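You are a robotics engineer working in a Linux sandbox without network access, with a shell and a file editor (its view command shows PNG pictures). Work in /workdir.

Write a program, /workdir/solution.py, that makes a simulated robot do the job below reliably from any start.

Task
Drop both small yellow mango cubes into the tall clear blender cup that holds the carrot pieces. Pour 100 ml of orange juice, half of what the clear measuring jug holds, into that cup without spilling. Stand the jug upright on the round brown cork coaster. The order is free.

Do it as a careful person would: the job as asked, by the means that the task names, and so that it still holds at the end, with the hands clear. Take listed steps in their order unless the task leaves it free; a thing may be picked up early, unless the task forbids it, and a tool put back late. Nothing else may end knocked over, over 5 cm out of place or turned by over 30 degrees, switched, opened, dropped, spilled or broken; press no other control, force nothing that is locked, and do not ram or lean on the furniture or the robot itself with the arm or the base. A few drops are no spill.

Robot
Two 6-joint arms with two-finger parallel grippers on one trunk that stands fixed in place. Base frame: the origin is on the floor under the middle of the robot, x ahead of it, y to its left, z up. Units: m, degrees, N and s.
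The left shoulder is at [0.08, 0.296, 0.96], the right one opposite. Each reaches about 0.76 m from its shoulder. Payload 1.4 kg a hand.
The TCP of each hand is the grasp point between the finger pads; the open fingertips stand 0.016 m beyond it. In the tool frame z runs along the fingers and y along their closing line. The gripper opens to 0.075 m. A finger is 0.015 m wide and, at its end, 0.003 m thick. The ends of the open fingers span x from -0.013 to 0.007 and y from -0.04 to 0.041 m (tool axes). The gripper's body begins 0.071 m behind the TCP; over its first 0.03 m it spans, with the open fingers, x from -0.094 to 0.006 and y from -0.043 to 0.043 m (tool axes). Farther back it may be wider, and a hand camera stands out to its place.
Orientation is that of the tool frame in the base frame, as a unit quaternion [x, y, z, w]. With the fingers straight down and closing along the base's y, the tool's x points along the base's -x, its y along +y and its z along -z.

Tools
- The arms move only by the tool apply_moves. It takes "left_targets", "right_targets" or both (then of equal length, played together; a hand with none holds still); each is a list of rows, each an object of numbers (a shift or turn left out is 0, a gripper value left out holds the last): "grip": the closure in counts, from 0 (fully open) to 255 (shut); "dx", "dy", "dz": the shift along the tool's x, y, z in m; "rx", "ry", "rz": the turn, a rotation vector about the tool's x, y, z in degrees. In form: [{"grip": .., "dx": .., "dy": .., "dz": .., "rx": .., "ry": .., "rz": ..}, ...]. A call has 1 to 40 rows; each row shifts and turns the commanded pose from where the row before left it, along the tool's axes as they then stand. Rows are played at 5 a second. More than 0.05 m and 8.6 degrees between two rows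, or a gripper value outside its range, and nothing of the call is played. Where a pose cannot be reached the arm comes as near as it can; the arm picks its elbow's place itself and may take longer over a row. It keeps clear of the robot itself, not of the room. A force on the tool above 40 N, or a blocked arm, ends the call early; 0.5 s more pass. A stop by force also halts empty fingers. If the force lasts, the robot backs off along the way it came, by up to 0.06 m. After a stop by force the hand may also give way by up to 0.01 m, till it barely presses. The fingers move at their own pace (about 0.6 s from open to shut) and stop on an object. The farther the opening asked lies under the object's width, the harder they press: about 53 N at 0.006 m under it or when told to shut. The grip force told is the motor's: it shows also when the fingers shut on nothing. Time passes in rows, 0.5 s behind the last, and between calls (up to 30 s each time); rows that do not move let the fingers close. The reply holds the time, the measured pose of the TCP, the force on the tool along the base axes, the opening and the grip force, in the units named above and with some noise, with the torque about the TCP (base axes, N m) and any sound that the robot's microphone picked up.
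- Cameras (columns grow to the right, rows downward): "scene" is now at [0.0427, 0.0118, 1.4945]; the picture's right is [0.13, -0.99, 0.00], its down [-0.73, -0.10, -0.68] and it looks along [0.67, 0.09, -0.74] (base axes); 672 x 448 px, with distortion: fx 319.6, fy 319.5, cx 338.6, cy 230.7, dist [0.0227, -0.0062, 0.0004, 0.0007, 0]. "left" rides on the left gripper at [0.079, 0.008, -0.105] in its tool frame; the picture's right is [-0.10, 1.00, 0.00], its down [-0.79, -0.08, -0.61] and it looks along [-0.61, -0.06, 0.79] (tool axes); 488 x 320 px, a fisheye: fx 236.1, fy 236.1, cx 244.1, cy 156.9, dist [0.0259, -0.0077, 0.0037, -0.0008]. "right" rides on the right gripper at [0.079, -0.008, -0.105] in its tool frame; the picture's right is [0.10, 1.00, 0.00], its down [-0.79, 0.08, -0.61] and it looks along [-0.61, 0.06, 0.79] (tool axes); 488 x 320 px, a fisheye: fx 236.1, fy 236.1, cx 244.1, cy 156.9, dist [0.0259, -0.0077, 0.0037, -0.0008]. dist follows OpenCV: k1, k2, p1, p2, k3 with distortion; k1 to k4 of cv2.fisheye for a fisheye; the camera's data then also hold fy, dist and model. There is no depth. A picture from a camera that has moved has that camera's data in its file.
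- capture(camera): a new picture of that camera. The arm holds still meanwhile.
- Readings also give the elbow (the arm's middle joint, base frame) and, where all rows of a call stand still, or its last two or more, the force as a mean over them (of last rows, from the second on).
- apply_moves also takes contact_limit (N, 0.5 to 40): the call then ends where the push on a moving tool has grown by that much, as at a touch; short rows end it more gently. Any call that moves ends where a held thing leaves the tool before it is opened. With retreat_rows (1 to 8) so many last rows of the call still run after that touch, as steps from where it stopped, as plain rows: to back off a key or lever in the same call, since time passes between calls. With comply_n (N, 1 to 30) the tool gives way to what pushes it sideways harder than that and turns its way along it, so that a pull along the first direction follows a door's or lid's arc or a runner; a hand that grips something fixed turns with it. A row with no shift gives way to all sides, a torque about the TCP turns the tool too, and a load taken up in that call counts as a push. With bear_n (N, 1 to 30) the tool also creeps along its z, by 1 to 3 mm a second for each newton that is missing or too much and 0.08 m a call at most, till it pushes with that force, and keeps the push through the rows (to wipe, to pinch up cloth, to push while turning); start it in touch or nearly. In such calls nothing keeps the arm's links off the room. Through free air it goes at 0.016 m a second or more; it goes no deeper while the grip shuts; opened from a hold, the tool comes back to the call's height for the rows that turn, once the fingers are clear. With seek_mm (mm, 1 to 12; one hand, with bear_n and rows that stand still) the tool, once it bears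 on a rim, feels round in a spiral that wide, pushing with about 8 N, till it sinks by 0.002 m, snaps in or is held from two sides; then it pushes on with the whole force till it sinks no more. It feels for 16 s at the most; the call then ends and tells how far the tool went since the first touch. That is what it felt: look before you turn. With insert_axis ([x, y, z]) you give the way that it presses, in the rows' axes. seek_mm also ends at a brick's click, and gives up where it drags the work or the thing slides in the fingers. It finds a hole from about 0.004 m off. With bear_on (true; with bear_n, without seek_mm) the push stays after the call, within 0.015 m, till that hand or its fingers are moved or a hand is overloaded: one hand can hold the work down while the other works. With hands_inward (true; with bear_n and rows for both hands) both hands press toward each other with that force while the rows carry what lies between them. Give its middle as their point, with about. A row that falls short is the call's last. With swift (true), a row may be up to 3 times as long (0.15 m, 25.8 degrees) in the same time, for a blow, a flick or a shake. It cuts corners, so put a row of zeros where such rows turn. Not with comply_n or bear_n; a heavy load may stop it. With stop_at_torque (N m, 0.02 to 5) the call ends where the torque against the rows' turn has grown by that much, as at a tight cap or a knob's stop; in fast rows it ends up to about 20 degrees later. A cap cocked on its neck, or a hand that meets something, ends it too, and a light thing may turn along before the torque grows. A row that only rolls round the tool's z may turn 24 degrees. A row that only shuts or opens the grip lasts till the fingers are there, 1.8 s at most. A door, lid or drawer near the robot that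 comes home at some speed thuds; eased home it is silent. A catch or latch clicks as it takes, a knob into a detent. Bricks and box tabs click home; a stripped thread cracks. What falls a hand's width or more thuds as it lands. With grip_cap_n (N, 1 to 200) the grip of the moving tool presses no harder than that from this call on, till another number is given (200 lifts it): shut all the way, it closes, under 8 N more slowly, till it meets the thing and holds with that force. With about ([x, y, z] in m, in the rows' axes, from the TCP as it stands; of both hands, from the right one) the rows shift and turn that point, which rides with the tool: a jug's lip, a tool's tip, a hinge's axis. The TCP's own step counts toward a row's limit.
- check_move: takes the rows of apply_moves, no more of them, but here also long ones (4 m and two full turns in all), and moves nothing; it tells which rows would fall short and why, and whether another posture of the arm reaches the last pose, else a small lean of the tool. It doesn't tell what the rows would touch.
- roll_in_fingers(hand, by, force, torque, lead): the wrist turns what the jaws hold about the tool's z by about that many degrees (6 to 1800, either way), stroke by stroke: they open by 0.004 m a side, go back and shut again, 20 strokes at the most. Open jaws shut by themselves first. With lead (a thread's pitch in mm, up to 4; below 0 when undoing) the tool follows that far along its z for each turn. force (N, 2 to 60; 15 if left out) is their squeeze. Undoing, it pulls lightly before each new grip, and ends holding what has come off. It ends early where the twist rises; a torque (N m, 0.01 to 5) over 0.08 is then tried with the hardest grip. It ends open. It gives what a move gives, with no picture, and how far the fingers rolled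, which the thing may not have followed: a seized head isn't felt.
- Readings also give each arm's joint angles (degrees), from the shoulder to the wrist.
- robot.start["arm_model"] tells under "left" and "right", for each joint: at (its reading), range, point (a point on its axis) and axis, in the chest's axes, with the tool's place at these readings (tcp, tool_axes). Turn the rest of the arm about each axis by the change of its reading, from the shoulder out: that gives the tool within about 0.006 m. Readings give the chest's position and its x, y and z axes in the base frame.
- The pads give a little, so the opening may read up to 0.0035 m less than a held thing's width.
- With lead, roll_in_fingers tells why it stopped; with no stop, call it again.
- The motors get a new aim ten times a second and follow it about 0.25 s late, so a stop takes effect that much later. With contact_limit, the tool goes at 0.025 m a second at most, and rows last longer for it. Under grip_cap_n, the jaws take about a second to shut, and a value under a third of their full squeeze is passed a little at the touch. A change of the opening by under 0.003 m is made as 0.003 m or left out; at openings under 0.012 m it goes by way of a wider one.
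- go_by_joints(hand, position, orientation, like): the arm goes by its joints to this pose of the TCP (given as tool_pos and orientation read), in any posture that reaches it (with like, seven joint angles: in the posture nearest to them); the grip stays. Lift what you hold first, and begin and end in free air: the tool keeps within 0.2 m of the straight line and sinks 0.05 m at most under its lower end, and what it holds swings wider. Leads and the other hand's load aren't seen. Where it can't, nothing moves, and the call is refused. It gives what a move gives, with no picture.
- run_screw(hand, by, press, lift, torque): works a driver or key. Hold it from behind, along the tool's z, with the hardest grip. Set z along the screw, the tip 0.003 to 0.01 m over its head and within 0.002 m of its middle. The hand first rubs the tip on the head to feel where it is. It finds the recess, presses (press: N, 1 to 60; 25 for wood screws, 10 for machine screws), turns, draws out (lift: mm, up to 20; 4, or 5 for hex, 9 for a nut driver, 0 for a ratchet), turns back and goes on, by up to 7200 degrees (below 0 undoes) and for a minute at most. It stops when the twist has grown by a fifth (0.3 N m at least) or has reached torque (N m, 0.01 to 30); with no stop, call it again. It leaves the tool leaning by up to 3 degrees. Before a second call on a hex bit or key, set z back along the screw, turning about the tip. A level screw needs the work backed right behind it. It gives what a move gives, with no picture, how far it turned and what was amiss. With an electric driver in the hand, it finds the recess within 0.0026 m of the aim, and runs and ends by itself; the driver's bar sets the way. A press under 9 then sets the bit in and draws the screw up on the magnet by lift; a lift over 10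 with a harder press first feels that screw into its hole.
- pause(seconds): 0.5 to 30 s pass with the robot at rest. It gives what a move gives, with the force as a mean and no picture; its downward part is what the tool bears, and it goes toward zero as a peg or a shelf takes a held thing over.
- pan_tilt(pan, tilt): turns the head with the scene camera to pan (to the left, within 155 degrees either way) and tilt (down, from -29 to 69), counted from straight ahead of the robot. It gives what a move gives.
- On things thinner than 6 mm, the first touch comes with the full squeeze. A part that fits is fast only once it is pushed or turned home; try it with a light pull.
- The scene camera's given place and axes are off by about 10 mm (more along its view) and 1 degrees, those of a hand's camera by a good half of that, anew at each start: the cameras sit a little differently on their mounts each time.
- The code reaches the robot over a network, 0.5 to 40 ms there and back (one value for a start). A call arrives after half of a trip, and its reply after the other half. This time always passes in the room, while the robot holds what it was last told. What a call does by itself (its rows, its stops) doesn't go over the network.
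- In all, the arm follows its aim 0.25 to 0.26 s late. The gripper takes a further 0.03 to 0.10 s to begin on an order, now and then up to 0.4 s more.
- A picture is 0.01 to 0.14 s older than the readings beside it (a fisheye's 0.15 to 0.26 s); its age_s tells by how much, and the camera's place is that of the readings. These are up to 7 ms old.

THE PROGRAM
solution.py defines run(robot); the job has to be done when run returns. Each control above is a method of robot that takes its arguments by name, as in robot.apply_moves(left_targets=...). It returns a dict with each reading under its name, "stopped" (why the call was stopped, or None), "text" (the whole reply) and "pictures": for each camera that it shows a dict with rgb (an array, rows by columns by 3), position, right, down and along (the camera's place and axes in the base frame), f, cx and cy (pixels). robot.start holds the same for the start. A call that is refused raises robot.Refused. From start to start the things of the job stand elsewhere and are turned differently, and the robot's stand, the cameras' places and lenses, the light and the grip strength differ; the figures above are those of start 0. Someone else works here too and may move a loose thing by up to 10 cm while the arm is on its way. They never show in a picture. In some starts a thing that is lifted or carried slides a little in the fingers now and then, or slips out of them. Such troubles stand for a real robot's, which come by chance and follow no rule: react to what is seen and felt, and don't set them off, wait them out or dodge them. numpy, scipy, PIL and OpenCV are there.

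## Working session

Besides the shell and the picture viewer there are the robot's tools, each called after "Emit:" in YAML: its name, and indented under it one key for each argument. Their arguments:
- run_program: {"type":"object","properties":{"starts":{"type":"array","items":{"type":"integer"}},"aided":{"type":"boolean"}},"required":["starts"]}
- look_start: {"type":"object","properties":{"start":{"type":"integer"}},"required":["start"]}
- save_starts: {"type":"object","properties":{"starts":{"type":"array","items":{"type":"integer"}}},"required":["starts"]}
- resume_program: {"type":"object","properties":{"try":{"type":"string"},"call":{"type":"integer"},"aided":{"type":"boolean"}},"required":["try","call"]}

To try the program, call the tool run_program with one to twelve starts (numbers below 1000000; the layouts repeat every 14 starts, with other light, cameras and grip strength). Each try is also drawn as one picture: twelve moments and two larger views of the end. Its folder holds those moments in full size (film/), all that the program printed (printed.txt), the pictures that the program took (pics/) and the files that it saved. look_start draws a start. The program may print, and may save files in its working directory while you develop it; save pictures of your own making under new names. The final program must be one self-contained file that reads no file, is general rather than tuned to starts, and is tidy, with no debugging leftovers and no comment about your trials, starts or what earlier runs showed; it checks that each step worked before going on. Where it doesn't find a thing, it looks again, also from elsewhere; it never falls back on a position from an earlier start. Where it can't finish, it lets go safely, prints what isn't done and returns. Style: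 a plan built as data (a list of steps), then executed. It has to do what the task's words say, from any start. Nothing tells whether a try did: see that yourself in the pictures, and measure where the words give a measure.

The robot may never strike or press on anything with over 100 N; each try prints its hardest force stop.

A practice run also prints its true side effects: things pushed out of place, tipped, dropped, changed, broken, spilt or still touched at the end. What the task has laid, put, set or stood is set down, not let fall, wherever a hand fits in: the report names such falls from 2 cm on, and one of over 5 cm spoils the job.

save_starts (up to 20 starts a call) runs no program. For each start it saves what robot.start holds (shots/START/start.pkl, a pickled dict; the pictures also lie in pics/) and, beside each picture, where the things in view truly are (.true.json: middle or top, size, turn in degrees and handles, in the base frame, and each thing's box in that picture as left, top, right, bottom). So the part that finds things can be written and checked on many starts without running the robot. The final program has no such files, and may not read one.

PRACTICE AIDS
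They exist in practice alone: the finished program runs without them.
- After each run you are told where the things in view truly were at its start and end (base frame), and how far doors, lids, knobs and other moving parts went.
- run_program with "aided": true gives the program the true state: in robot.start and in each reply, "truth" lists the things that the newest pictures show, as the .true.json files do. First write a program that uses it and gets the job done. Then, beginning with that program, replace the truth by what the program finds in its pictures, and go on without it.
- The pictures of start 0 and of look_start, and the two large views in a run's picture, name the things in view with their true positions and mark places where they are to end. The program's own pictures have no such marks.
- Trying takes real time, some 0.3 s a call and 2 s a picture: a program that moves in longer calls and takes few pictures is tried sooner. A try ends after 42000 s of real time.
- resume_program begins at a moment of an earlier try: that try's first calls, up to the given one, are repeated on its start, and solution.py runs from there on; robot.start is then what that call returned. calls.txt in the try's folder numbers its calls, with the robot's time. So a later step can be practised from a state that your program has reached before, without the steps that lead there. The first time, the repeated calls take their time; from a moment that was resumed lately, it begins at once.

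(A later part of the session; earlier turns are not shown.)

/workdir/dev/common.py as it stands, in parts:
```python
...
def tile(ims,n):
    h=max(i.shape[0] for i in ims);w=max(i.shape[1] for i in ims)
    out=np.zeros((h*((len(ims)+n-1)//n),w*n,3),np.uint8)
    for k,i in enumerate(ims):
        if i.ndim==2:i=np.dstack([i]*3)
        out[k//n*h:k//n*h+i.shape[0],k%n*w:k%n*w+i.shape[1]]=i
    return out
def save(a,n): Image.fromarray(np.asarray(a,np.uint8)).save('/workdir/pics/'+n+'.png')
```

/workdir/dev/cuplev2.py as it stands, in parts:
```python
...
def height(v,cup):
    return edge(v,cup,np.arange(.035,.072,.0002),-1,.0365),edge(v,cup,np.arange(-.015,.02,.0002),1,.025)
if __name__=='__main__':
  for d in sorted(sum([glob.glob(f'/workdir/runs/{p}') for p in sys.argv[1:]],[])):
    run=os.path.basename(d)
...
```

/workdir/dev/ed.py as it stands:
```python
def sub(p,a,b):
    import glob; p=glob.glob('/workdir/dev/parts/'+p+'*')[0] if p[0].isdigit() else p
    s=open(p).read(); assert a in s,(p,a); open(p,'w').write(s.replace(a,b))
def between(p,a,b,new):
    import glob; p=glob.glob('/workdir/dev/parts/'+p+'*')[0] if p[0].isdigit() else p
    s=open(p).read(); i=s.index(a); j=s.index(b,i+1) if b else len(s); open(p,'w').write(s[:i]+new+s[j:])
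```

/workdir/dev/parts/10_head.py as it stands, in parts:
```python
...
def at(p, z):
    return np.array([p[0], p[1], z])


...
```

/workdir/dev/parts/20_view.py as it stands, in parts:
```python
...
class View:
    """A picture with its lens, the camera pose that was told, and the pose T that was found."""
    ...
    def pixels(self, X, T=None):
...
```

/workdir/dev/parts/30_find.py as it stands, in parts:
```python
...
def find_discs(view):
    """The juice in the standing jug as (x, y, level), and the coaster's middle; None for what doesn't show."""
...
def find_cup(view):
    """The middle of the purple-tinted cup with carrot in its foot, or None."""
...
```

Emit:
run_program:
  starts: [37,38,42,43,44]

```text
start 37: the program ran to its end; ended at 290 s after 175 calls; force stops 0; side effects: none; picture: runs/029_start37/film.png
truly, at the start (base frame, m): mango piece middle [0.623, -0.106, 0.933], turned -149.0 degrees; blender cup middle [0.53, -0.001, 0.995], turned -90.0 degrees; mango piece middle [0.63, -0.307, 0.932], turned 130.0 degrees; measuring jug middle [0.554, 0.173, 0.972], turned 39.0 degrees; coaster middle [0.407, -0.174, 0.903], turned -161.0 degrees; top island utensil unit drawer middle [0.552, 0.33, 0.78], slid to 0.0 (shut 0.0, open 0.475); carrot piece middle [0.521, 0.004, 0.938], turned -39.0 degrees; carrot piece middle [0.548, 0.01, 0.964], turned 22.0 degrees; carrot piece middle [0.523, -0.007, 0.961], turned -5.0 degrees; carrot piece middle [0.523, -0.014, 0.985], turned 64.0 degrees; carrot piece middle [0.522, -0.001, 0.915], turned 5.0 degrees; carrot piece middle [0.544, 0.003, 0.914], turned 5.0 degrees; carrot piece middle [0.542, -0.016, 0.941], turned 12.0 degrees; mango middle [0.729, 0.352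, 0.926], turned -21.0 degrees
truly, at the end (base frame, m): blender cup middle [0.53, -0.001, 0.995], turned -90.0 degrees; measuring jug middle [0.393, -0.189, 0.978], turned -115.0 degrees; coaster middle [0.407, -0.174, 0.903], turned -161.0 degrees
truly, parts that move: top island utensil unit drawer slides from 0 (shut) to 475 (open) mm: 0 at the start, 0 to 0 on the way, 0 at the end
Cubes dropped: 2. Juice poured, as seen in the jug: 103 ml.

start 38: the program ran to its end; ended at 321 s after 193 calls; force stops 0; side effects: none; picture: runs/029_start38/film.png
truly, at the start (base frame, m): mango piece middle [0.609, -0.257, 0.933], turned 88.0 degrees; blender cup middle [0.53, -0.001, 0.995], turned -90.0 degrees; mango piece middle [0.648, -0.314, 0.932], turned -28.0 degrees; measuring jug middle [0.463, 0.274, 0.972], turned -126.0 degrees; coaster middle [0.46, -0.232, 0.903], turned 105.0 degrees; top island utensil unit drawer middle [0.552, 0.33, 0.78], slid to 0.0 (shut 0.0, open 0.475); carrot piece middle [0.521, 0.004, 0.938], turned -39.0 degrees; carrot piece middle [0.548, 0.01, 0.964], turned 22.0 degrees; carrot piece middle [0.523, -0.007, 0.961], turned -5.0 degrees; carrot piece middle [0.523, -0.014, 0.985], turned 64.0 degrees; carrot piece middle [0.522, -0.001, 0.915], turned 5.0 degrees; carrot piece middle [0.544, 0.003, 0.914], turned 5.0 degrees; carrot piece middle [0.542, -0.016, 0.941], turned 12.0 degrees; mango middle [0.729, 0.352, 0.926], turned -21.0 degrees
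truly, at the end (base frame, m): blender cup middle [0.53, -0.001, 0.995], turned -90.0 degrees; measuring jug middle [0.467, -0.213, 0.978], turned 77.0 degrees; coaster middle [0.46, -0.232, 0.903], turned 105.0 degrees
truly, parts that move: top island utensil unit drawer slides from 0 (shut) to 475 (open) mm: 0 at the start, 0 to 0 on the way, 0 at the end; second island utensil unit drawer slides from 0 (shut) to 475 (open) mm: 0 at the start, 0 to 0 on the way, 0 at the end
Trying to pour 100 ml of juice into the blender cup: stopped in row 8 (right hand): the held thing left the tool; the commanded pose is now the measured one.
Cubes dropped: 2. Juice poured, as seen in the jug: 98 ml.

start 42: the program ran to its end; ended at 290 s after 172 calls; force stops 0; side effects: none; picture: runs/029_start42/film.png
truly, at the start (base frame, m): mango piece middle [0.627, -0.159, 0.933], turned 178.0 degrees; blender cup middle [0.53, -0.001, 0.995], turned -90.0 degrees; mango piece middle [0.593, -0.296, 0.932], turned 89.0 degrees; measuring jug middle [0.436, 0.229, 0.972], turned 75.0 degrees; coaster middle [0.411, -0.034, 0.903], turned 107.0 degrees; carrot piece middle [0.521, 0.004, 0.938], turned -39.0 degrees; carrot piece middle [0.523, -0.007, 0.961], turned -5.0 degrees; carrot piece middle [0.523, -0.014, 0.985], turned 64.0 degrees; carrot piece middle [0.548, 0.01, 0.964], turned 22.0 degrees; carrot piece middle [0.522, -0.001, 0.915], turned 5.0 degrees; top island utensil unit drawer middle [0.552, 0.33, 0.78], slid to 0.0 (shut 0.0, open 0.475); carrot piece middle [0.542, -0.016, 0.941], turned 12.0 degrees
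truly, at the end (base frame, m): blender cup middle [0.53, -0.001, 0.995], turned -90.0 degrees; measuring jug middle [0.412, -0.021, 0.978], turned 97.0 degrees; coaster middle [0.411, -0.034, 0.903], turned 107.0 degrees
truly, parts that move: top island utensil unit drawer slides from 0 (shut) to 475 (open) mm: 0 at the start, 0 to 0 on the way, 0 at the end; second island utensil unit drawer slides from 0 (shut) to 475 (open) mm: 0 at the start, 0 to 0 on the way, 0 at the end
Cubes dropped: 2. Juice poured, as seen in the jug: 102 ml.

start 43: the program ran to its end; ended at 341 s after 200 calls; force stops 0; side effects: none; picture: runs/029_start43/film.png
truly, at the start (base frame, m): mango piece middle [0.606, -0.175, 0.933], turned 140.0 degrees; blender cup middle [0.53, -0.051, 0.995], turned -90.0 degrees; mango piece middle [0.655, -0.339, 0.932], turned 11.0 degrees; measuring jug middle [0.523, 0.139, 0.972], turned -130.0 degrees; coaster middle [0.412, -0.193, 0.903], turned 45.0 degrees; top island utensil unit drawer middle [0.552, 0.28, 0.78], slid to 0.0 (shut 0.0, open 0.475); carrot piece middle [0.521, -0.046, 0.938], turned -39.0 degrees; carrot piece middle [0.548, -0.04, 0.964], turned 22.0 degrees; carrot piece middle [0.523, -0.057, 0.961], turned -5.0 degrees; carrot piece middle [0.523, -0.064, 0.985], turned 64.0 degrees; carrot piece middle [0.522, -0.051, 0.915], turned 5.0 degrees; mango middle [0.729, 0.302, 0.926], turned -21.0 degrees; carrot piece middle [0.544, -0.047, 0.914], turned 5.0 degrees; carrot piece middle [0.542, -0.066, 0.941], turned 12.0 degrees
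truly, at the end (base frame, m): blender cup middle [0.53, -0.051, 0.995], turned -90.0 degrees; measuring jug middle [0.397, -0.209, 0.978], turned -137.0 degrees; coaster middle [0.412, -0.193, 0.903], turned 45.0 degrees
truly, parts that move: top island utensil unit drawer slides from 0 (shut) to 475 (open) mm: 0 at the start, 0 to 0 on the way, 0 at the end
Trying to drop both mango cubes into the blender cup: stopped in row 7 (right hand): the held thing left the tool; the commanded pose is now the measured one.
Trying to pour 100 ml of juice into the blender cup: the blender cup has moved.
Cubes dropped: 2. Juice poured, as seen in the jug: 96 ml.

start 44: the program ran to its end; ended at 281 s after 173 calls; force stops 0; side effects: none; picture: runs/029_start44/film.png
truly, at the start (base frame, m): mango piece middle [0.603, -0.109, 0.933], turned 162.0 degrees; blender cup middle [0.53, -0.001, 0.995], turned -90.0 degrees; mango piece middle [0.652, -0.312, 0.932], turned 12.0 degrees; measuring jug middle [0.511, 0.273, 0.972], turned 75.0 degrees; coaster middle [0.355, -0.218, 0.903], turned 92.0 degrees; top island utensil unit drawer middle [0.552, 0.33, 0.78], slid to 0.0 (shut 0.0, open 0.475); carrot piece middle [0.521, 0.004, 0.938], turned -39.0 degrees; carrot piece middle [0.548, 0.01, 0.964], turned 22.0 degrees; carrot piece middle [0.523, -0.007, 0.961], turned -5.0 degrees; carrot piece middle [0.523, -0.014, 0.985], turned 64.0 degrees; carrot piece middle [0.522, -0.001, 0.915], turned 5.0 degrees; carrot piece middle [0.544, 0.003, 0.914], turned 5.0 degrees; carrot piece middle [0.542, -0.016, 0.941], turned 12.0 degrees; mango middle [0.729, 0.352, 0.926], turned -21.0 degrees
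truly, at the end (base frame, m): blender cup middle [0.53, -0.001, 0.995], turned -90.0 degrees; measuring jug middle [0.358, -0.203, 0.978], turned 81.0 degrees; coaster middle [0.355, -0.218, 0.903], turned 92.0 degrees
truly, parts that move: top island utensil unit drawer slides from 0 (shut) to 475 (open) mm: 0 at the start, 0 to 0 on the way, 0 at the end; second island utensil unit drawer slides from 0 (shut) to 475 (open) mm: 0 at the start, 0 to 0 on the way, 0 at the end
Cubes dropped: 2. Juice poured, as seen in the jug: 99 ml.
```

```bash
cd /workdir/dev; ls ../runs/029_start43/pics | grep png | tr '\n' ' ' | sed 's/.png//g; s/_scene/S/g; s/_left/L/g; s/_right/R/g'; cat ../runs/029_start43/pics/$(ls ../runs/029_start43/pics | grep scene.json | tail -1) | tr -d ' \n' | cut -c1-500
```

```text
000L 000R 000S 001L 003L 005L 006R 009R 011R 013S 014S 018R 021R 032S 036R 039R 051R 052S 059S 061R 067R 076R 077S 084S 085S 086S 090L 092L 097L 098S 099R 103L 111L 119L 120R 125L 130L 139S 140S 143L 145L 152L 153S 154R 157L 165L 171L 172R 179L 180R 186L 187R 189R 194R 196R 198R 201R 203R 205L 206R 208R 213S 214L 219L 230S {"position":[0.0429,0.0002,1.4935],"right":[0.0021,-1.0,0.0],"down":[-0.7439,-0.0016,-0.6683],"along":[0.6683,0.0014,-0.7439],"f":272.7,"cx":338.6,"cy":230.7,"fy":272.6,"dist":[0.0227,-0.0062,0.0004,0.0007,0],"model":"radial","age_s":0.127}
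```

```bash
cd /workdir/dev; cat > verify.py <<'E'
from lab import *
from cuplev2 import height
from PIL import Image
import os
def load(f):
    p=json.load(open(f[:-4]+'.json'));p['rgb']=np.array(Image.open(f).convert('RGB'));v=View(p);v.raw=p;return v
def crop(v,X,w,h,size):
    c=v.pixels(X);im=cv2.getRectSubPix(v.raw['rgb'],(w,h),(float(c[0]),float(c[1])))
    return cv2.resize(np.ascontiguousarray(im[::-1,::-1]) if v.fisheye else im,size,interpolation=cv2.INTER_CUBIC)
rows=[]
for d in sorted(sum([glob.glob(f'/workdir/runs/{p}') for p in sys.argv[1:]],[])):
    run=os.path.basename(d);F=sorted(glob.glob(d+'/pics/*.png'))
    S=load([f for f in F if 'scene' in f][-1]);S0=load([f for f in F if 'scene' in f][2]);cup=find_cup(S0)
    t,b=height(S,cup);j0,j1=find_discs(S0)[0],find_discs(S)[0]
    print(run,'cup level %.1f mm -> about %.0f ml'%(t-b,95+(t-b-48.4)),'| jug level %.1f -> %.1f mm'%(j0[2]*1e3,j1[2]*1e3))
    H=[(f,np.array(json.load(open(f[:-4]+'.json'))['position'])) for f in F if 'scene' not in f]
    W=[f for f,p in H if sum(norm(p-q)<.002 for _,q in H)>=7 and f>F[len(F)//2]]
    a,z=load(W[-9 if len(W)>9 else 2]),load(W[-1])
    ims=[crop(S,at(cup,.93)+[0,-.06,0],270,170,(445,280)),crop(S,at(cup,1.0),56,76,(206,280)),crop(a,at(cup,.985),84,104,(226,280)),crop(z,at(cup,1.04),300,200,(420,280))]
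    im=np.hstack(ims);cv2.putText(im,run,(3,14),0,.5,(0,255,0));rows.append(im)
save(np.vstack(rows),'z')
E
python verify.py '029_*'
```

```text
029_start37 cup level 54.0 mm -> about 101 ml | jug level 33.0 -> 19.0 mm
029_start38 cup level 60.2 mm -> about 107 ml | jug level 33.3 -> 30.2 mm
029_start42 cup level 53.3 mm -> about 100 ml | jug level 32.3 -> 30.0 mm
029_start43 cup level 62.6 mm -> about 109 ml | jug level 36.5 -> 23.7 mm
029_start44 cup level 55.2 mm -> about 102 ml | jug level 32.3 -> 21.5 mm
```

View /workdir/pics/z.png

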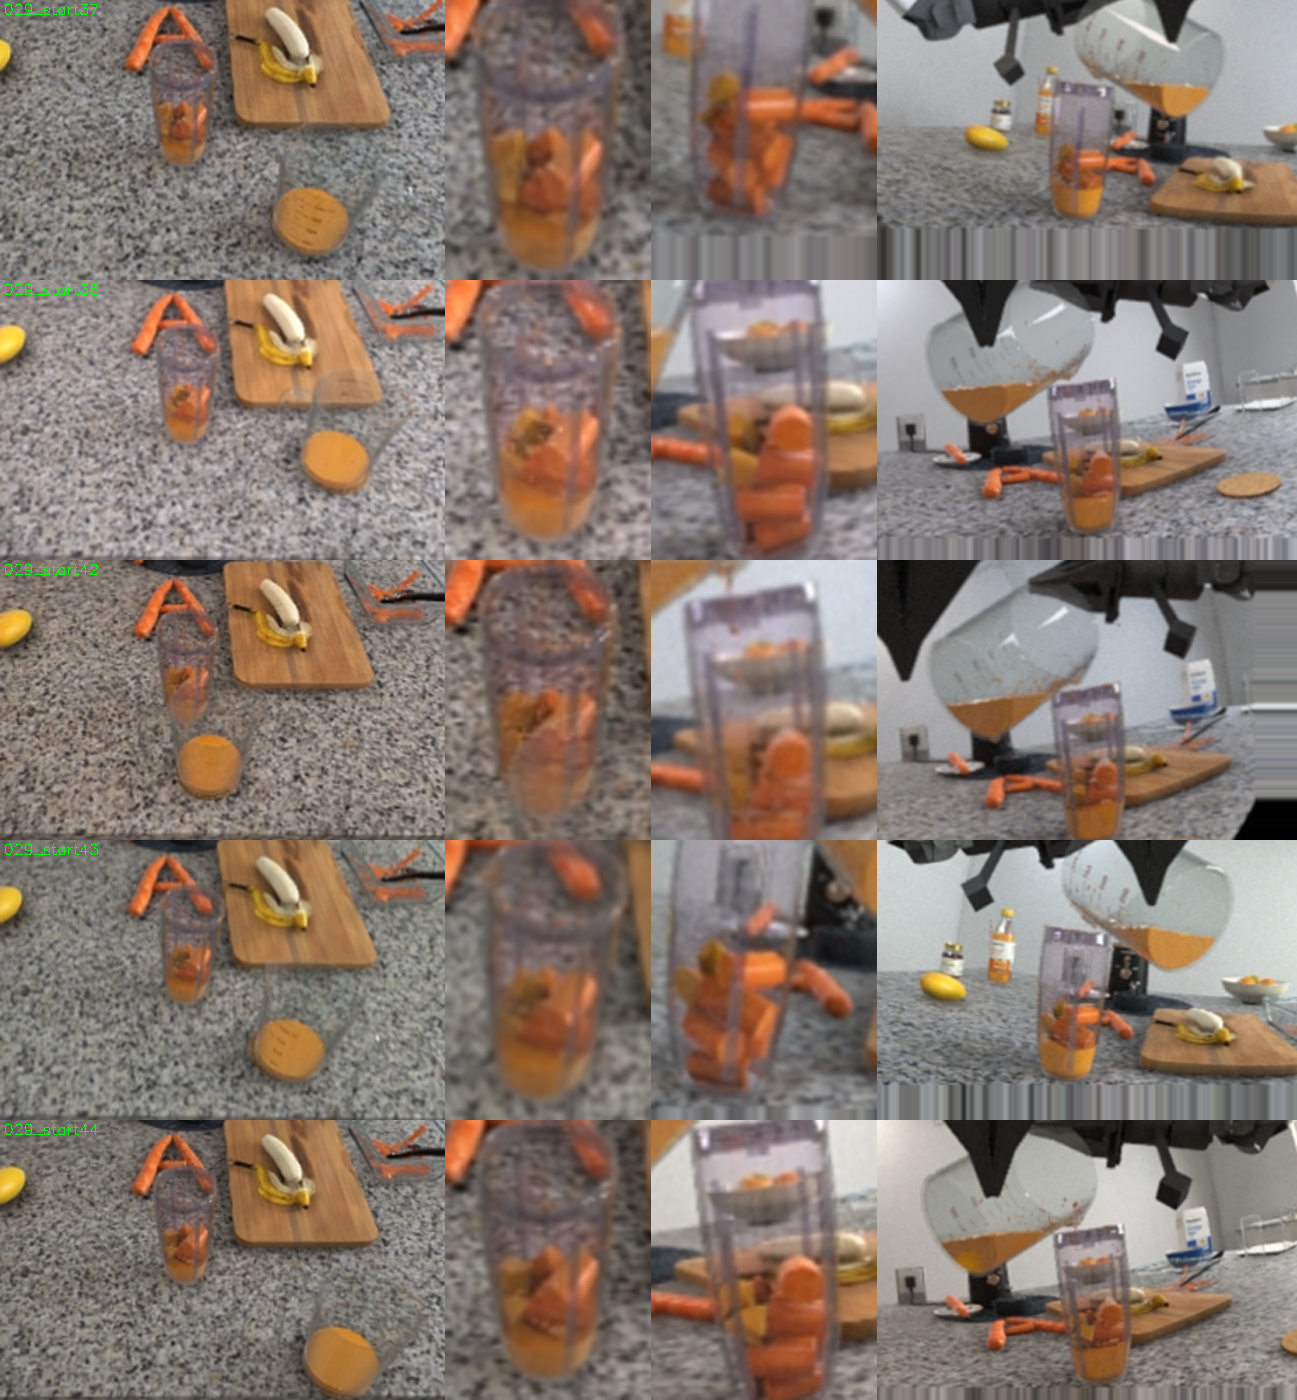

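Emit:
run_program:
  starts: [39,40,41,45,46,47,48,49,50]

```text
start 39: the program ran to its end; ended at 223 s after 133 calls; force stops 0; side effects: none; picture: runs/030_start39/film.png
truly, at the start (base frame, m): mango piece middle [0.594, -0.187, 0.933], turned 10.0 degrees; blender cup middle [0.53, -0.001, 0.995], turned -90.0 degrees; mango piece middle [0.657, -0.282, 0.932], turned -167.0 degrees; measuring jug middle [0.418, 0.196, 0.972], turned 142.0 degrees; coaster middle [0.499, -0.257, 0.903], turned 80.0 degrees; top island utensil unit drawer middle [0.552, 0.33, 0.78], slid to 0.0 (shut 0.0, open 0.475); carrot piece middle [0.521, 0.004, 0.938], turned -39.0 degrees; carrot piece middle [0.548, 0.01, 0.964], turned 22.0 degrees; carrot piece middle [0.523, -0.007, 0.961], turned -5.0 degrees; carrot piece middle [0.523, -0.014, 0.985], turned 64.0 degrees; carrot piece middle [0.522, -0.001, 0.915], turned 5.0 degrees; carrot piece middle [0.544, 0.003, 0.914], turned 5.0 degrees; carrot piece middle [0.542, -0.016, 0.941], turned 12.0 degrees; mango middle [0.729, 0.352, 0.926], turned -21.0 degrees
truly, at the end (base frame, m): blender cup middle [0.53, -0.001, 0.995], turned -90.0 degrees; measuring jug middle [0.505, -0.246, 0.978], turned 68.0 degrees; coaster middle [0.499, -0.257, 0.903], turned 80.0 degrees
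truly, parts that move: top island utensil unit drawer slides from 0 (shut) to 475 (open) mm: 0 at the start, 0 to 0 on the way, 0 at the end; peeler swivel turns from -30 (shut) to 30 (open) degrees: 18.7 at the start, 18.7 to 18.7 on the way, 18.7 at the end
Cubes dropped: 2. Juice poured, as seen in the jug: 102 ml.

start 40: the program ran to its end; ended at 407 s after 241 calls; force stops 0; side effects: mango cube broken; picture: runs/030_start40/film.png
truly, at the start (base frame, m): mango piece middle [0.644, -0.175, 0.933], turned 59.0 degrees; blender cup middle [0.58, 0.049, 0.995], turned -90.0 degrees; mango piece middle [0.717, -0.244, 0.932], turned 142.0 degrees; measuring jug middle [0.618, 0.231, 0.972], turned 108.0 degrees; coaster middle [0.428, 0.021, 0.903], turned 15.0 degrees; top island utensil unit drawer middle [0.602, 0.38, 0.78], slid to 0.0 (shut 0.0, open 0.475); carrot piece middle [0.571, 0.054, 0.938], turned -39.0 degrees; carrot piece middle [0.572, 0.049, 0.915], turned 5.0 degrees; carrot piece middle [0.573, 0.043, 0.961], turned -5.0 degrees; carrot piece middle [0.594, 0.053, 0.914], turned 5.0 degrees; carrot piece middle [0.598, 0.06, 0.964], turned 22.0 degrees; right island crockery cupboard door middle [0.404, -0.319, 0.511], turned to 0.0 degrees (shut 0.0, open 108.0); carrot piece middle [0.573, 0.036, 0.985], turned 64.0 degrees; carrot piece middle [0.592, 0.034, 0.941], turned 12.0 degrees; second island utensil unit drawer middle [0.602, 0.38, 0.636], slid to 0.0 (shut 0.0, open 0.475)
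truly, at the end (base frame, m): blender cup middle [0.58, 0.049, 0.995], turned -90.0 degrees; measuring jug middle [0.424, 0.039, 0.978], turned 101.0 degrees; coaster middle [0.428, 0.021, 0.903], turned 15.0 degrees
truly, parts that move: top island utensil unit drawer slides from 0 (shut) to 475 (open) mm: 0 at the start, 0 to 0 on the way, 0 at the end; right island crockery cupboard door turns from 0 (shut) to 108 (open) degrees: 0 at the start, 0 to 0 on the way, 0 at the end; second island utensil unit drawer slides from 0 (shut) to 475 (open) mm: 0 at the start, 0 to 0 on the way, 0 at the end
Trying to pour 100 ml of juice into the blender cup: the blender cup has moved.
Cubes dropped: 2. Juice poured, as seen in the jug: 108 ml.

start 41: the program ran to its end; ended at 292 s after 174 calls; force stops 0; side effects: none; picture: runs/030_start41/film.png
truly, at the start (base frame, m): mango piece middle [0.673, -0.261, 0.933], turned -83.0 degrees; blender cup middle [0.58, -0.001, 0.995], turned -90.0 degrees; mango piece middle [0.734, -0.292, 0.932], turned 176.0 degrees; measuring jug middle [0.562, 0.225, 0.972], turned 79.0 degrees; coaster middle [0.521, -0.199, 0.903], turned -78.0 degrees; top island utensil unit drawer middle [0.602, 0.33, 0.78], slid to 0.0 (shut 0.0, open 0.475); second island utensil unit drawer middle [0.602, 0.33, 0.636], slid to 0.0 (shut 0.0, open 0.475); right island crockery cupboard door middle [0.404, -0.369, 0.511], turned to 0.0 degrees (shut 0.0, open 108.0); carrot piece middle [0.571, 0.004, 0.938], turned -39.0 degrees; carrot piece middle [0.572, -0.001, 0.915], turned 5.0 degrees; carrot piece middle [0.573, -0.007, 0.961], turned -5.0 degrees; carrot piece middle [0.573, -0.014, 0.985], turned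 64.0 degrees; carrot piece middle [0.592, -0.016, 0.941], turned 12.0 degrees; carrot piece middle [0.594, 0.003, 0.914], turned 5.0 degrees; carrot piece middle [0.598, 0.01, 0.964], turned 22.0 degrees
truly, at the end (base frame, m): blender cup middle [0.58, -0.001, 0.995], turned -90.0 degrees; measuring jug middle [0.523, -0.18, 0.978], turned 78.0 degrees; coaster middle [0.521, -0.198, 0.903], turned -78.0 degrees
truly, parts that move: top island utensil unit drawer slides from 0 (shut) to 475 (open) mm: 0 at the start, 0 to 0 on the way, 0 at the end; second island utensil unit drawer slides from 0 (shut) to 475 (open) mm: 0 at the start, 0 to 0 on the way, 0 at the end; right island crockery cupboard door turns from 0 (shut) to 108 (open) degrees: 0 at the start, 0 to 0 on the way, 0 at the end
Cubes dropped: 2. Juice poured, as seen in the jug: 104 ml.

start 45: the program ran to its end; ended at 297 s after 175 calls; force stops 0; side effects: none; picture: runs/030_start45/film.png
truly, at the start (base frame, m): mango piece middle [0.603, -0.217, 0.933], turned 136.0 degrees; blender cup middle [0.53, -0.051, 0.995], turned -90.0 degrees; mango piece middle [0.614, -0.34, 0.932], turned 119.0 degrees; measuring jug middle [0.428, 0.115, 0.972], turned -114.0 degrees; coaster middle [0.5, -0.231, 0.903], turned 102.0 degrees; top island utensil unit drawer middle [0.552, 0.28, 0.78], slid to 0.0 (shut 0.0, open 0.475); carrot piece middle [0.521, -0.046, 0.938], turned -39.0 degrees; carrot piece middle [0.548, -0.04, 0.964], turned 22.0 degrees; carrot piece middle [0.523, -0.057, 0.961], turned -5.0 degrees; carrot piece middle [0.523, -0.064, 0.985], turned 64.0 degrees; carrot piece middle [0.522, -0.051, 0.915], turned 5.0 degrees; mango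 middle [0.729, 0.302, 0.926], turned -21.0 degrees; carrot piece middle [0.542, -0.066, 0.941], turned 12.0 degrees
truly, at the end (base frame, m): blender cup middle [0.53, -0.051, 0.995], turned -90.0 degrees; measuring jug middle [0.506, -0.211, 0.978], turned 77.0 degrees; coaster middle [0.5, -0.231, 0.903], turned 101.0 degrees
truly, parts that move: top island utensil unit drawer slides from 0 (shut) to 475 (open) mm: 0 at the start, 0 to 0 on the way, 0 at the end
Cubes dropped: 2. Juice poured, as seen in the jug: 102 ml.

start 46: the program ran to its end; ended at 331 s after 186 calls; force stops 0; side effects: none; picture: runs/030_start46/film.png
truly, at the start (base frame, m): mango piece middle [0.615, -0.049, 0.933], turned -33.0 degrees; blender cup middle [0.53, 0.099, 0.995], turned -90.0 degrees; mango piece middle [0.685, -0.208, 0.932], turned -95.0 degrees; measuring jug middle [0.587, 0.267, 0.972], turned 89.0 degrees; coaster middle [0.453, -0.196, 0.903], turned -85.0 degrees; carrot piece middle [0.521, 0.104, 0.938], turned -39.0 degrees; carrot piece middle [0.523, 0.086, 0.985], turned 64.0 degrees; carrot piece middle [0.523, 0.093, 0.961], turned -5.0 degrees; carrot piece middle [0.548, 0.11, 0.964], turned 22.0 degrees; carrot piece middle [0.522, 0.099, 0.915], turned 5.0 degrees; carrot piece middle [0.544, 0.103, 0.914], turned 5.0 degrees; carrot piece middle [0.542, 0.084, 0.941], turned 12.0 degrees; top island utensil unit drawer middle [0.552, 0.43, 0.78], slid to 0.0 (shut 0.0, open 0.475)
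truly, at the end (base frame, m): blender cup middle [0.529, 0.099, 0.995], turned -90.0 degrees; measuring jug middle [0.458, -0.176, 0.978], turned 86.0 degrees; coaster middle [0.454, -0.196, 0.903], turned -86.0 degrees
truly, parts that move: top island utensil unit drawer slides from 0 (shut) to 475 (open) mm: 0 at the start, 0 to 0 on the way, 0 at the end
Trying to drop both mango cubes into the blender cup: stopped in row 6 (right hand): the held thing left the tool; the commanded pose is now the measured one.
Cubes dropped: 2. Juice poured, as seen in the jug: 92 ml.

start 47: the program ran to its end; ended at 295 s after 175 calls; force stops 0; side effects: none; picture: runs/030_start47/film.png
truly, at the start (base frame, m): mango piece middle [0.641, -0.088, 0.933], turned 91.0 degrees; blender cup middle [0.58, 0.049, 0.995], turned -90.0 degrees; mango piece middle [0.643, -0.229, 0.932], turned 65.0 degrees; measuring jug middle [0.522, 0.27, 0.972], turned 25.0 degrees; coaster middle [0.476, -0.132, 0.903], turned 34.0 degrees; top island utensil unit drawer middle [0.602, 0.38, 0.78], slid to 0.0 (shut 0.0, open 0.475); right island crockery cupboard door middle [0.404, -0.319, 0.511], turned to 0.0 degrees (shut 0.0, open 108.0); second island utensil unit drawer middle [0.602, 0.38, 0.636], slid to 0.0 (shut 0.0, open 0.475); carrot piece middle [0.571, 0.054, 0.938], turned -39.0 degrees; carrot piece middle [0.572, 0.049, 0.915], turned 5.0 degrees; carrot piece middle [0.594, 0.053, 0.914], turned 5.0 degrees; carrot piece middle [0.573, 0.043, 0.961], turned -5.0 degrees; carrot piece middle [0.573, 0.036, 0.985], turned 64.0 degrees; carrot piece middle [0.598, 0.06, 0.964], turned 22.0 degrees; carrot piece middle [0.592, 0.034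, 0.941], turned 12.0 degrees
truly, at the end (base frame, m): blender cup middle [0.58, 0.049, 0.995], turned -90.0 degrees; measuring jug middle [0.471, -0.149, 0.978], turned -105.0 degrees; coaster middle [0.476, -0.132, 0.903], turned 34.0 degrees
truly, parts that move: top island utensil unit drawer slides from 0 (shut) to 475 (open) mm: 0 at the start, 0 to 0 on the way, 0 at the end; right island crockery cupboard door turns from 0 (shut) to 108 (open) degrees: 0 at the start, 0 to 0 on the way, 0 at the end; second island utensil unit drawer slides from 0 (shut) to 475 (open) mm: 0 at the start, 0 to 0 on the way, 0 at the end
Cubes dropped: 2. Juice poured, as seen in the jug: 106 ml.

start 48: the program ran to its end; ended at 298 s after 174 calls; force stops 0; side effects: none; picture: runs/030_start48/film.png
truly, at the start (base frame, m): mango piece middle [0.612, -0.049, 0.933], turned 147.0 degrees; blender cup middle [0.53, 0.099, 0.995], turned -90.0 degrees; mango piece middle [0.684, -0.195, 0.932], turned 35.0 degrees; measuring jug middle [0.542, 0.299, 0.972], turned 62.0 degrees; coaster middle [0.416, 0.085, 0.903], turned -9.0 degrees; carrot piece middle [0.521, 0.104, 0.938], turned -39.0 degrees; carrot piece middle [0.523, 0.086, 0.985], turned 64.0 degrees; carrot piece middle [0.523, 0.093, 0.961], turned -5.0 degrees; carrot piece middle [0.548, 0.11, 0.964], turned 22.0 degrees; carrot piece middle [0.522, 0.099, 0.915], turned 5.0 degrees; carrot piece middle [0.544, 0.103, 0.914], turned 5.0 degrees; carrot piece middle [0.542, 0.084, 0.941], turned 12.0 degrees; top island utensil unit drawer middle [0.552, 0.43, 0.78], slid to 0.0 (shut 0.0, open 0.475)
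truly, at the end (base frame, m): blender cup middle [0.53, 0.099, 0.995], turned -90.0 degrees; measuring jug middle [0.425, 0.069, 0.978], turned -85.0 degrees; coaster middle [0.416, 0.085, 0.903], turned -9.0 degrees
truly, parts that move: top island utensil unit drawer slides from 0 (shut) to 475 (open) mm: 0 at the start, 0 to 0 on the way, 0 at the end; second island utensil unit drawer slides from 0 (shut) to 475 (open) mm: 0 at the start, 0 to 0 on the way, 0 at the end
Cubes dropped: 2. Juice poured, as seen in the jug: 108 ml.

start 49: the program ran to its end; ended at 291 s after 164 calls; force stops 0; side effects: none; picture: runs/030_start49/film.png
truly, at the start (base frame, m): mango piece middle [0.623, 0.08, 0.933], turned 131.0 degrees; blender cup middle [0.53, 0.199, 0.995], turned -90.0 degrees; mango piece middle [0.665, -0.081, 0.932], turned 164.0 degrees; measuring jug middle [0.574, 0.391, 0.972], turned -7.0 degrees; coaster middle [0.406, 0.144, 0.903], turned 118.0 degrees; carrot piece middle [0.523, 0.186, 0.985], turned 64.0 degrees; carrot piece middle [0.523, 0.193, 0.961], turned -5.0 degrees; carrot piece middle [0.521, 0.204, 0.938], turned -39.0 degrees; carrot piece middle [0.522, 0.199, 0.915], turned 5.0 degrees; carrot piece middle [0.548, 0.21, 0.964], turned 22.0 degrees; carrot piece middle [0.542, 0.184, 0.941], turned 12.0 degrees; carrot piece middle [0.544, 0.203, 0.914], turned 5.0 degrees; top island storage unit drawer middle [0.552, -0.57, 0.78], slid to 0.0 (shut 0.0, open 0.475); top island utensil unit drawer middle [0.552, 0.53, 0.78], slid to 0.0 (shut 0.0, open 0.475)
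truly, at the end (base frame, m): blender cup middle [0.53, 0.199, 0.995], turned -90.0 degrees; measuring jug middle [0.41, 0.129, 0.978], turned -84.0 degrees; coaster middle [0.406, 0.144, 0.903], turned 118.0 degrees; carrot piece middle [0.523, 0.186, 0.985], turned 64.0 degrees; carrot piece middle [0.521, 0.204, 0.938], turned -38.0 degrees; carrot piece middle [0.523, 0.193, 0.961], turned -5.0 degrees; carrot piece middle [0.548, 0.21, 0.964], turned 22.0 degrees
truly, parts that move: top island storage unit drawer slides from 0 (shut) to 475 (open) mm: 0 at the start, 0 to 0 on the way, 0 at the end; top island utensil unit drawer slides from 0 (shut) to 475 (open) mm: 0 at the start, 0 to 0 on the way, 0 at the end
Trying to pour 100 ml of juice into the blender cup: the jug cannot be tipped over the cup from this hold.
Cubes dropped: 2. Juice poured, as seen in the jug: 105 ml.

start 50: the program ran to its end; ended at 287 s after 175 calls; force stops 0; side effects: none; picture: runs/030_start50/film.png
truly, at the start (base frame, m): mango piece middle [0.651, -0.158, 0.933], turned -71.0 degrees; blender cup middle [0.58, -0.051, 0.995], turned -90.0 degrees; mango piece middle [0.67, -0.295, 0.932], turned -171.0 degrees; measuring jug middle [0.591, 0.287, 0.972], turned 108.0 degrees; coaster middle [0.441, -0.302, 0.903], turned -55.0 degrees; top island utensil unit drawer middle [0.602, 0.28, 0.78], slid to 0.0 (shut 0.0, open 0.475); carrot piece middle [0.572, -0.051, 0.915], turned 5.0 degrees; carrot piece middle [0.573, -0.057, 0.961], turned -5.0 degrees; carrot piece middle [0.573, -0.064, 0.985], turned 64.0 degrees; carrot piece middle [0.571, -0.046, 0.938], turned -39.0 degrees; carrot piece middle [0.592, -0.066, 0.941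], turned 12.0 degrees; second island utensil unit drawer middle [0.602, 0.28, 0.636], slid to 0.0 (shut 0.0, open 0.475); carrot piece middle [0.594, -0.047, 0.914], turned 5.0 degrees; carrot piece middle [0.598, -0.04, 0.964], turned 22.0 degrees; right island crockery cupboard door middle [0.404, -0.419, 0.511], turned to 0.0 degrees (shut 0.0, open 108.0); left island crockery cupboard door middle [0.404, -0.121, 0.511], turned to 0.0 degrees (shut 0.0, open 108.0)
truly, at the end (base frame, m): blender cup middle [0.58, -0.051, 0.995], turned -90.0 degrees; measuring jug middle [0.446, -0.289, 0.978], turned 70.0 degrees; coaster middle [0.441, -0.302, 0.903], turned -55.0 degrees
truly, parts that move: top island utensil unit drawer slides from 0 (shut) to 475 (open) mm: 0 at the start, 0 to 0 on the way, 0 at the end; second island utensil unit drawer slides from 0 (shut) to 475 (open) mm: 0 at the start, 0 to 0 on the way, 0 at the end; right island crockery cupboard door turns from 0 (shut) to 108 (open) degrees: 0 at the start, 0 to 0 on the way, 0 at the end; left island crockery cupboard door turns from 0 (shut) to 108 (open) degrees: 0 at the start, 0 to 0 on the way, 0 at the end
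Cubes dropped: 2. Juice poured, as seen in the jug: 103 ml.
```

```bash
cd /workdir/dev; md5sum ../solution.py; python verify.py '030_*'; python - <<'E'
from PIL import Image
im=Image.open('/workdir/pics/z.png');w=445+206+226
o=Image.new('RGB',(2*w,1400));o.paste(im.crop((0,0,w,1400)),(0,0));o.paste(im.crop((0,1400,w,2520)),(w,0));o.resize((1490,1190),Image.LANCZOS).save('/workdir/pics/z.png')
E
awk '{printf "%s:%s%s ", $1,$2,($4=="capture"?"c":"")}' ../runs/030_start40/calls.txt | cut -c1-640
```

```text
18410038895f6a92ffddb7dbb7c6831f  ../solution.py
030_start39 cup level 63.0 mm -> about 110 ml | jug level 31.5 -> 29.0 mm
1:0.1c 2:3.0 3:3.0c 4:5.0 5:5.0c 6:5.2c 7:8.1 8:8.1c 9:10.1 10:10.1c 11:11.5 12:11.5c 13:15.3c 14:16.0c 15:16.5c 16:20.2 17:20.2c 18:23.6 19:25.4 20:29.6 21:29.6c 22:33.0 23:34.7 24:35.9 25:35.9c 26:37.9 27:39.1 28:40.2 29:41.4 30:44.7 31:46.6 32:49.5 33:51.3 34:51.3c 35:51.8c 36:53.8 37:54.9 38:56.1 39:57.4 40:62.9 41:62.9c 42:63.4c 43:63.9c 44:67.6 45:67.6c 46:71.1 47:76.3 48:76.4c 49:79.3 50:80.8 51:82.2 52:82.2c 53:84.2 54:85.3 55:86.5 56:87.6 57:91.1 58:93.0 59:96.3 60:98.1 61:98.1c 62:98.7c 63:100.4 64:101.7 65:102.8 66:103.9 67:105.3 68:110.5 69:110.5c 70:110.9c 71:111.3c 72:114.9 73:115.0c 74:118.3 75:119.0c 76:119.4c 77:119Traceback (most recent call last):
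  File "/workdir/dev/verify.py", line 15, in <module>
    print(run,'cup level %.1f mm -> about %.0f ml'%(t-b,95+(t-b-48.4)),'| jug level %.1f -> %.1f mm'%(j0[2]*1e3,j1[2]*1e3))
                                                                                                      ~~^^^
TypeError: 'NoneType' object is not subscriptable
```

View /workdir/pics/z.png

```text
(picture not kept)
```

```bash
cd /workdir/dev; rm -f ../pics/z.png; python - <<'E'
from ed import *
sub('verify.py',";j0,j1=find_discs(S0)[0],find_discs(S)[0]","")
sub('verify.py',""",'| jug level %.1f -> %.1f mm'%(j0[2]*1e3,j1[2]*1e3))""",")")
sub('verify.py',"S=load([f for f in F if 'scene' in f][-1])","S=load([f for f in F if 'scene' in f and abs(json.load(open(f[:-4]+'.json'))['along'][1])<.05][-1])")
sub('verify.py',",crop(z,at(cup,1.04),300,200,(420,280))]","]")
sub('verify.py',"save(np.vstack(rows),'z')","save(cv2.resize(tile(rows,2),None,fx=.85,fy=.85,interpolation=cv2.INTER_AREA),'z')")
E
python verify.py '030_*'
```

```text
030_start39 cup level 63.0 mm -> about 110 ml
030_start40 cup level 55.1 mm -> about 102 ml
030_start41 cup level 56.8 mm -> about 103 ml
030_start45 cup level 62.6 mm -> about 109 ml
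030_start46 cup level 54.5 mm -> about 101 ml
030_start47 cup level 57.5 mm -> about 104 ml
030_start48 cup level 54.1 mm -> about 101 ml
030_start49 cup level 49.9 mm -> about 97 ml
030_start50 cup level 55.6 mm -> about 102 ml
```

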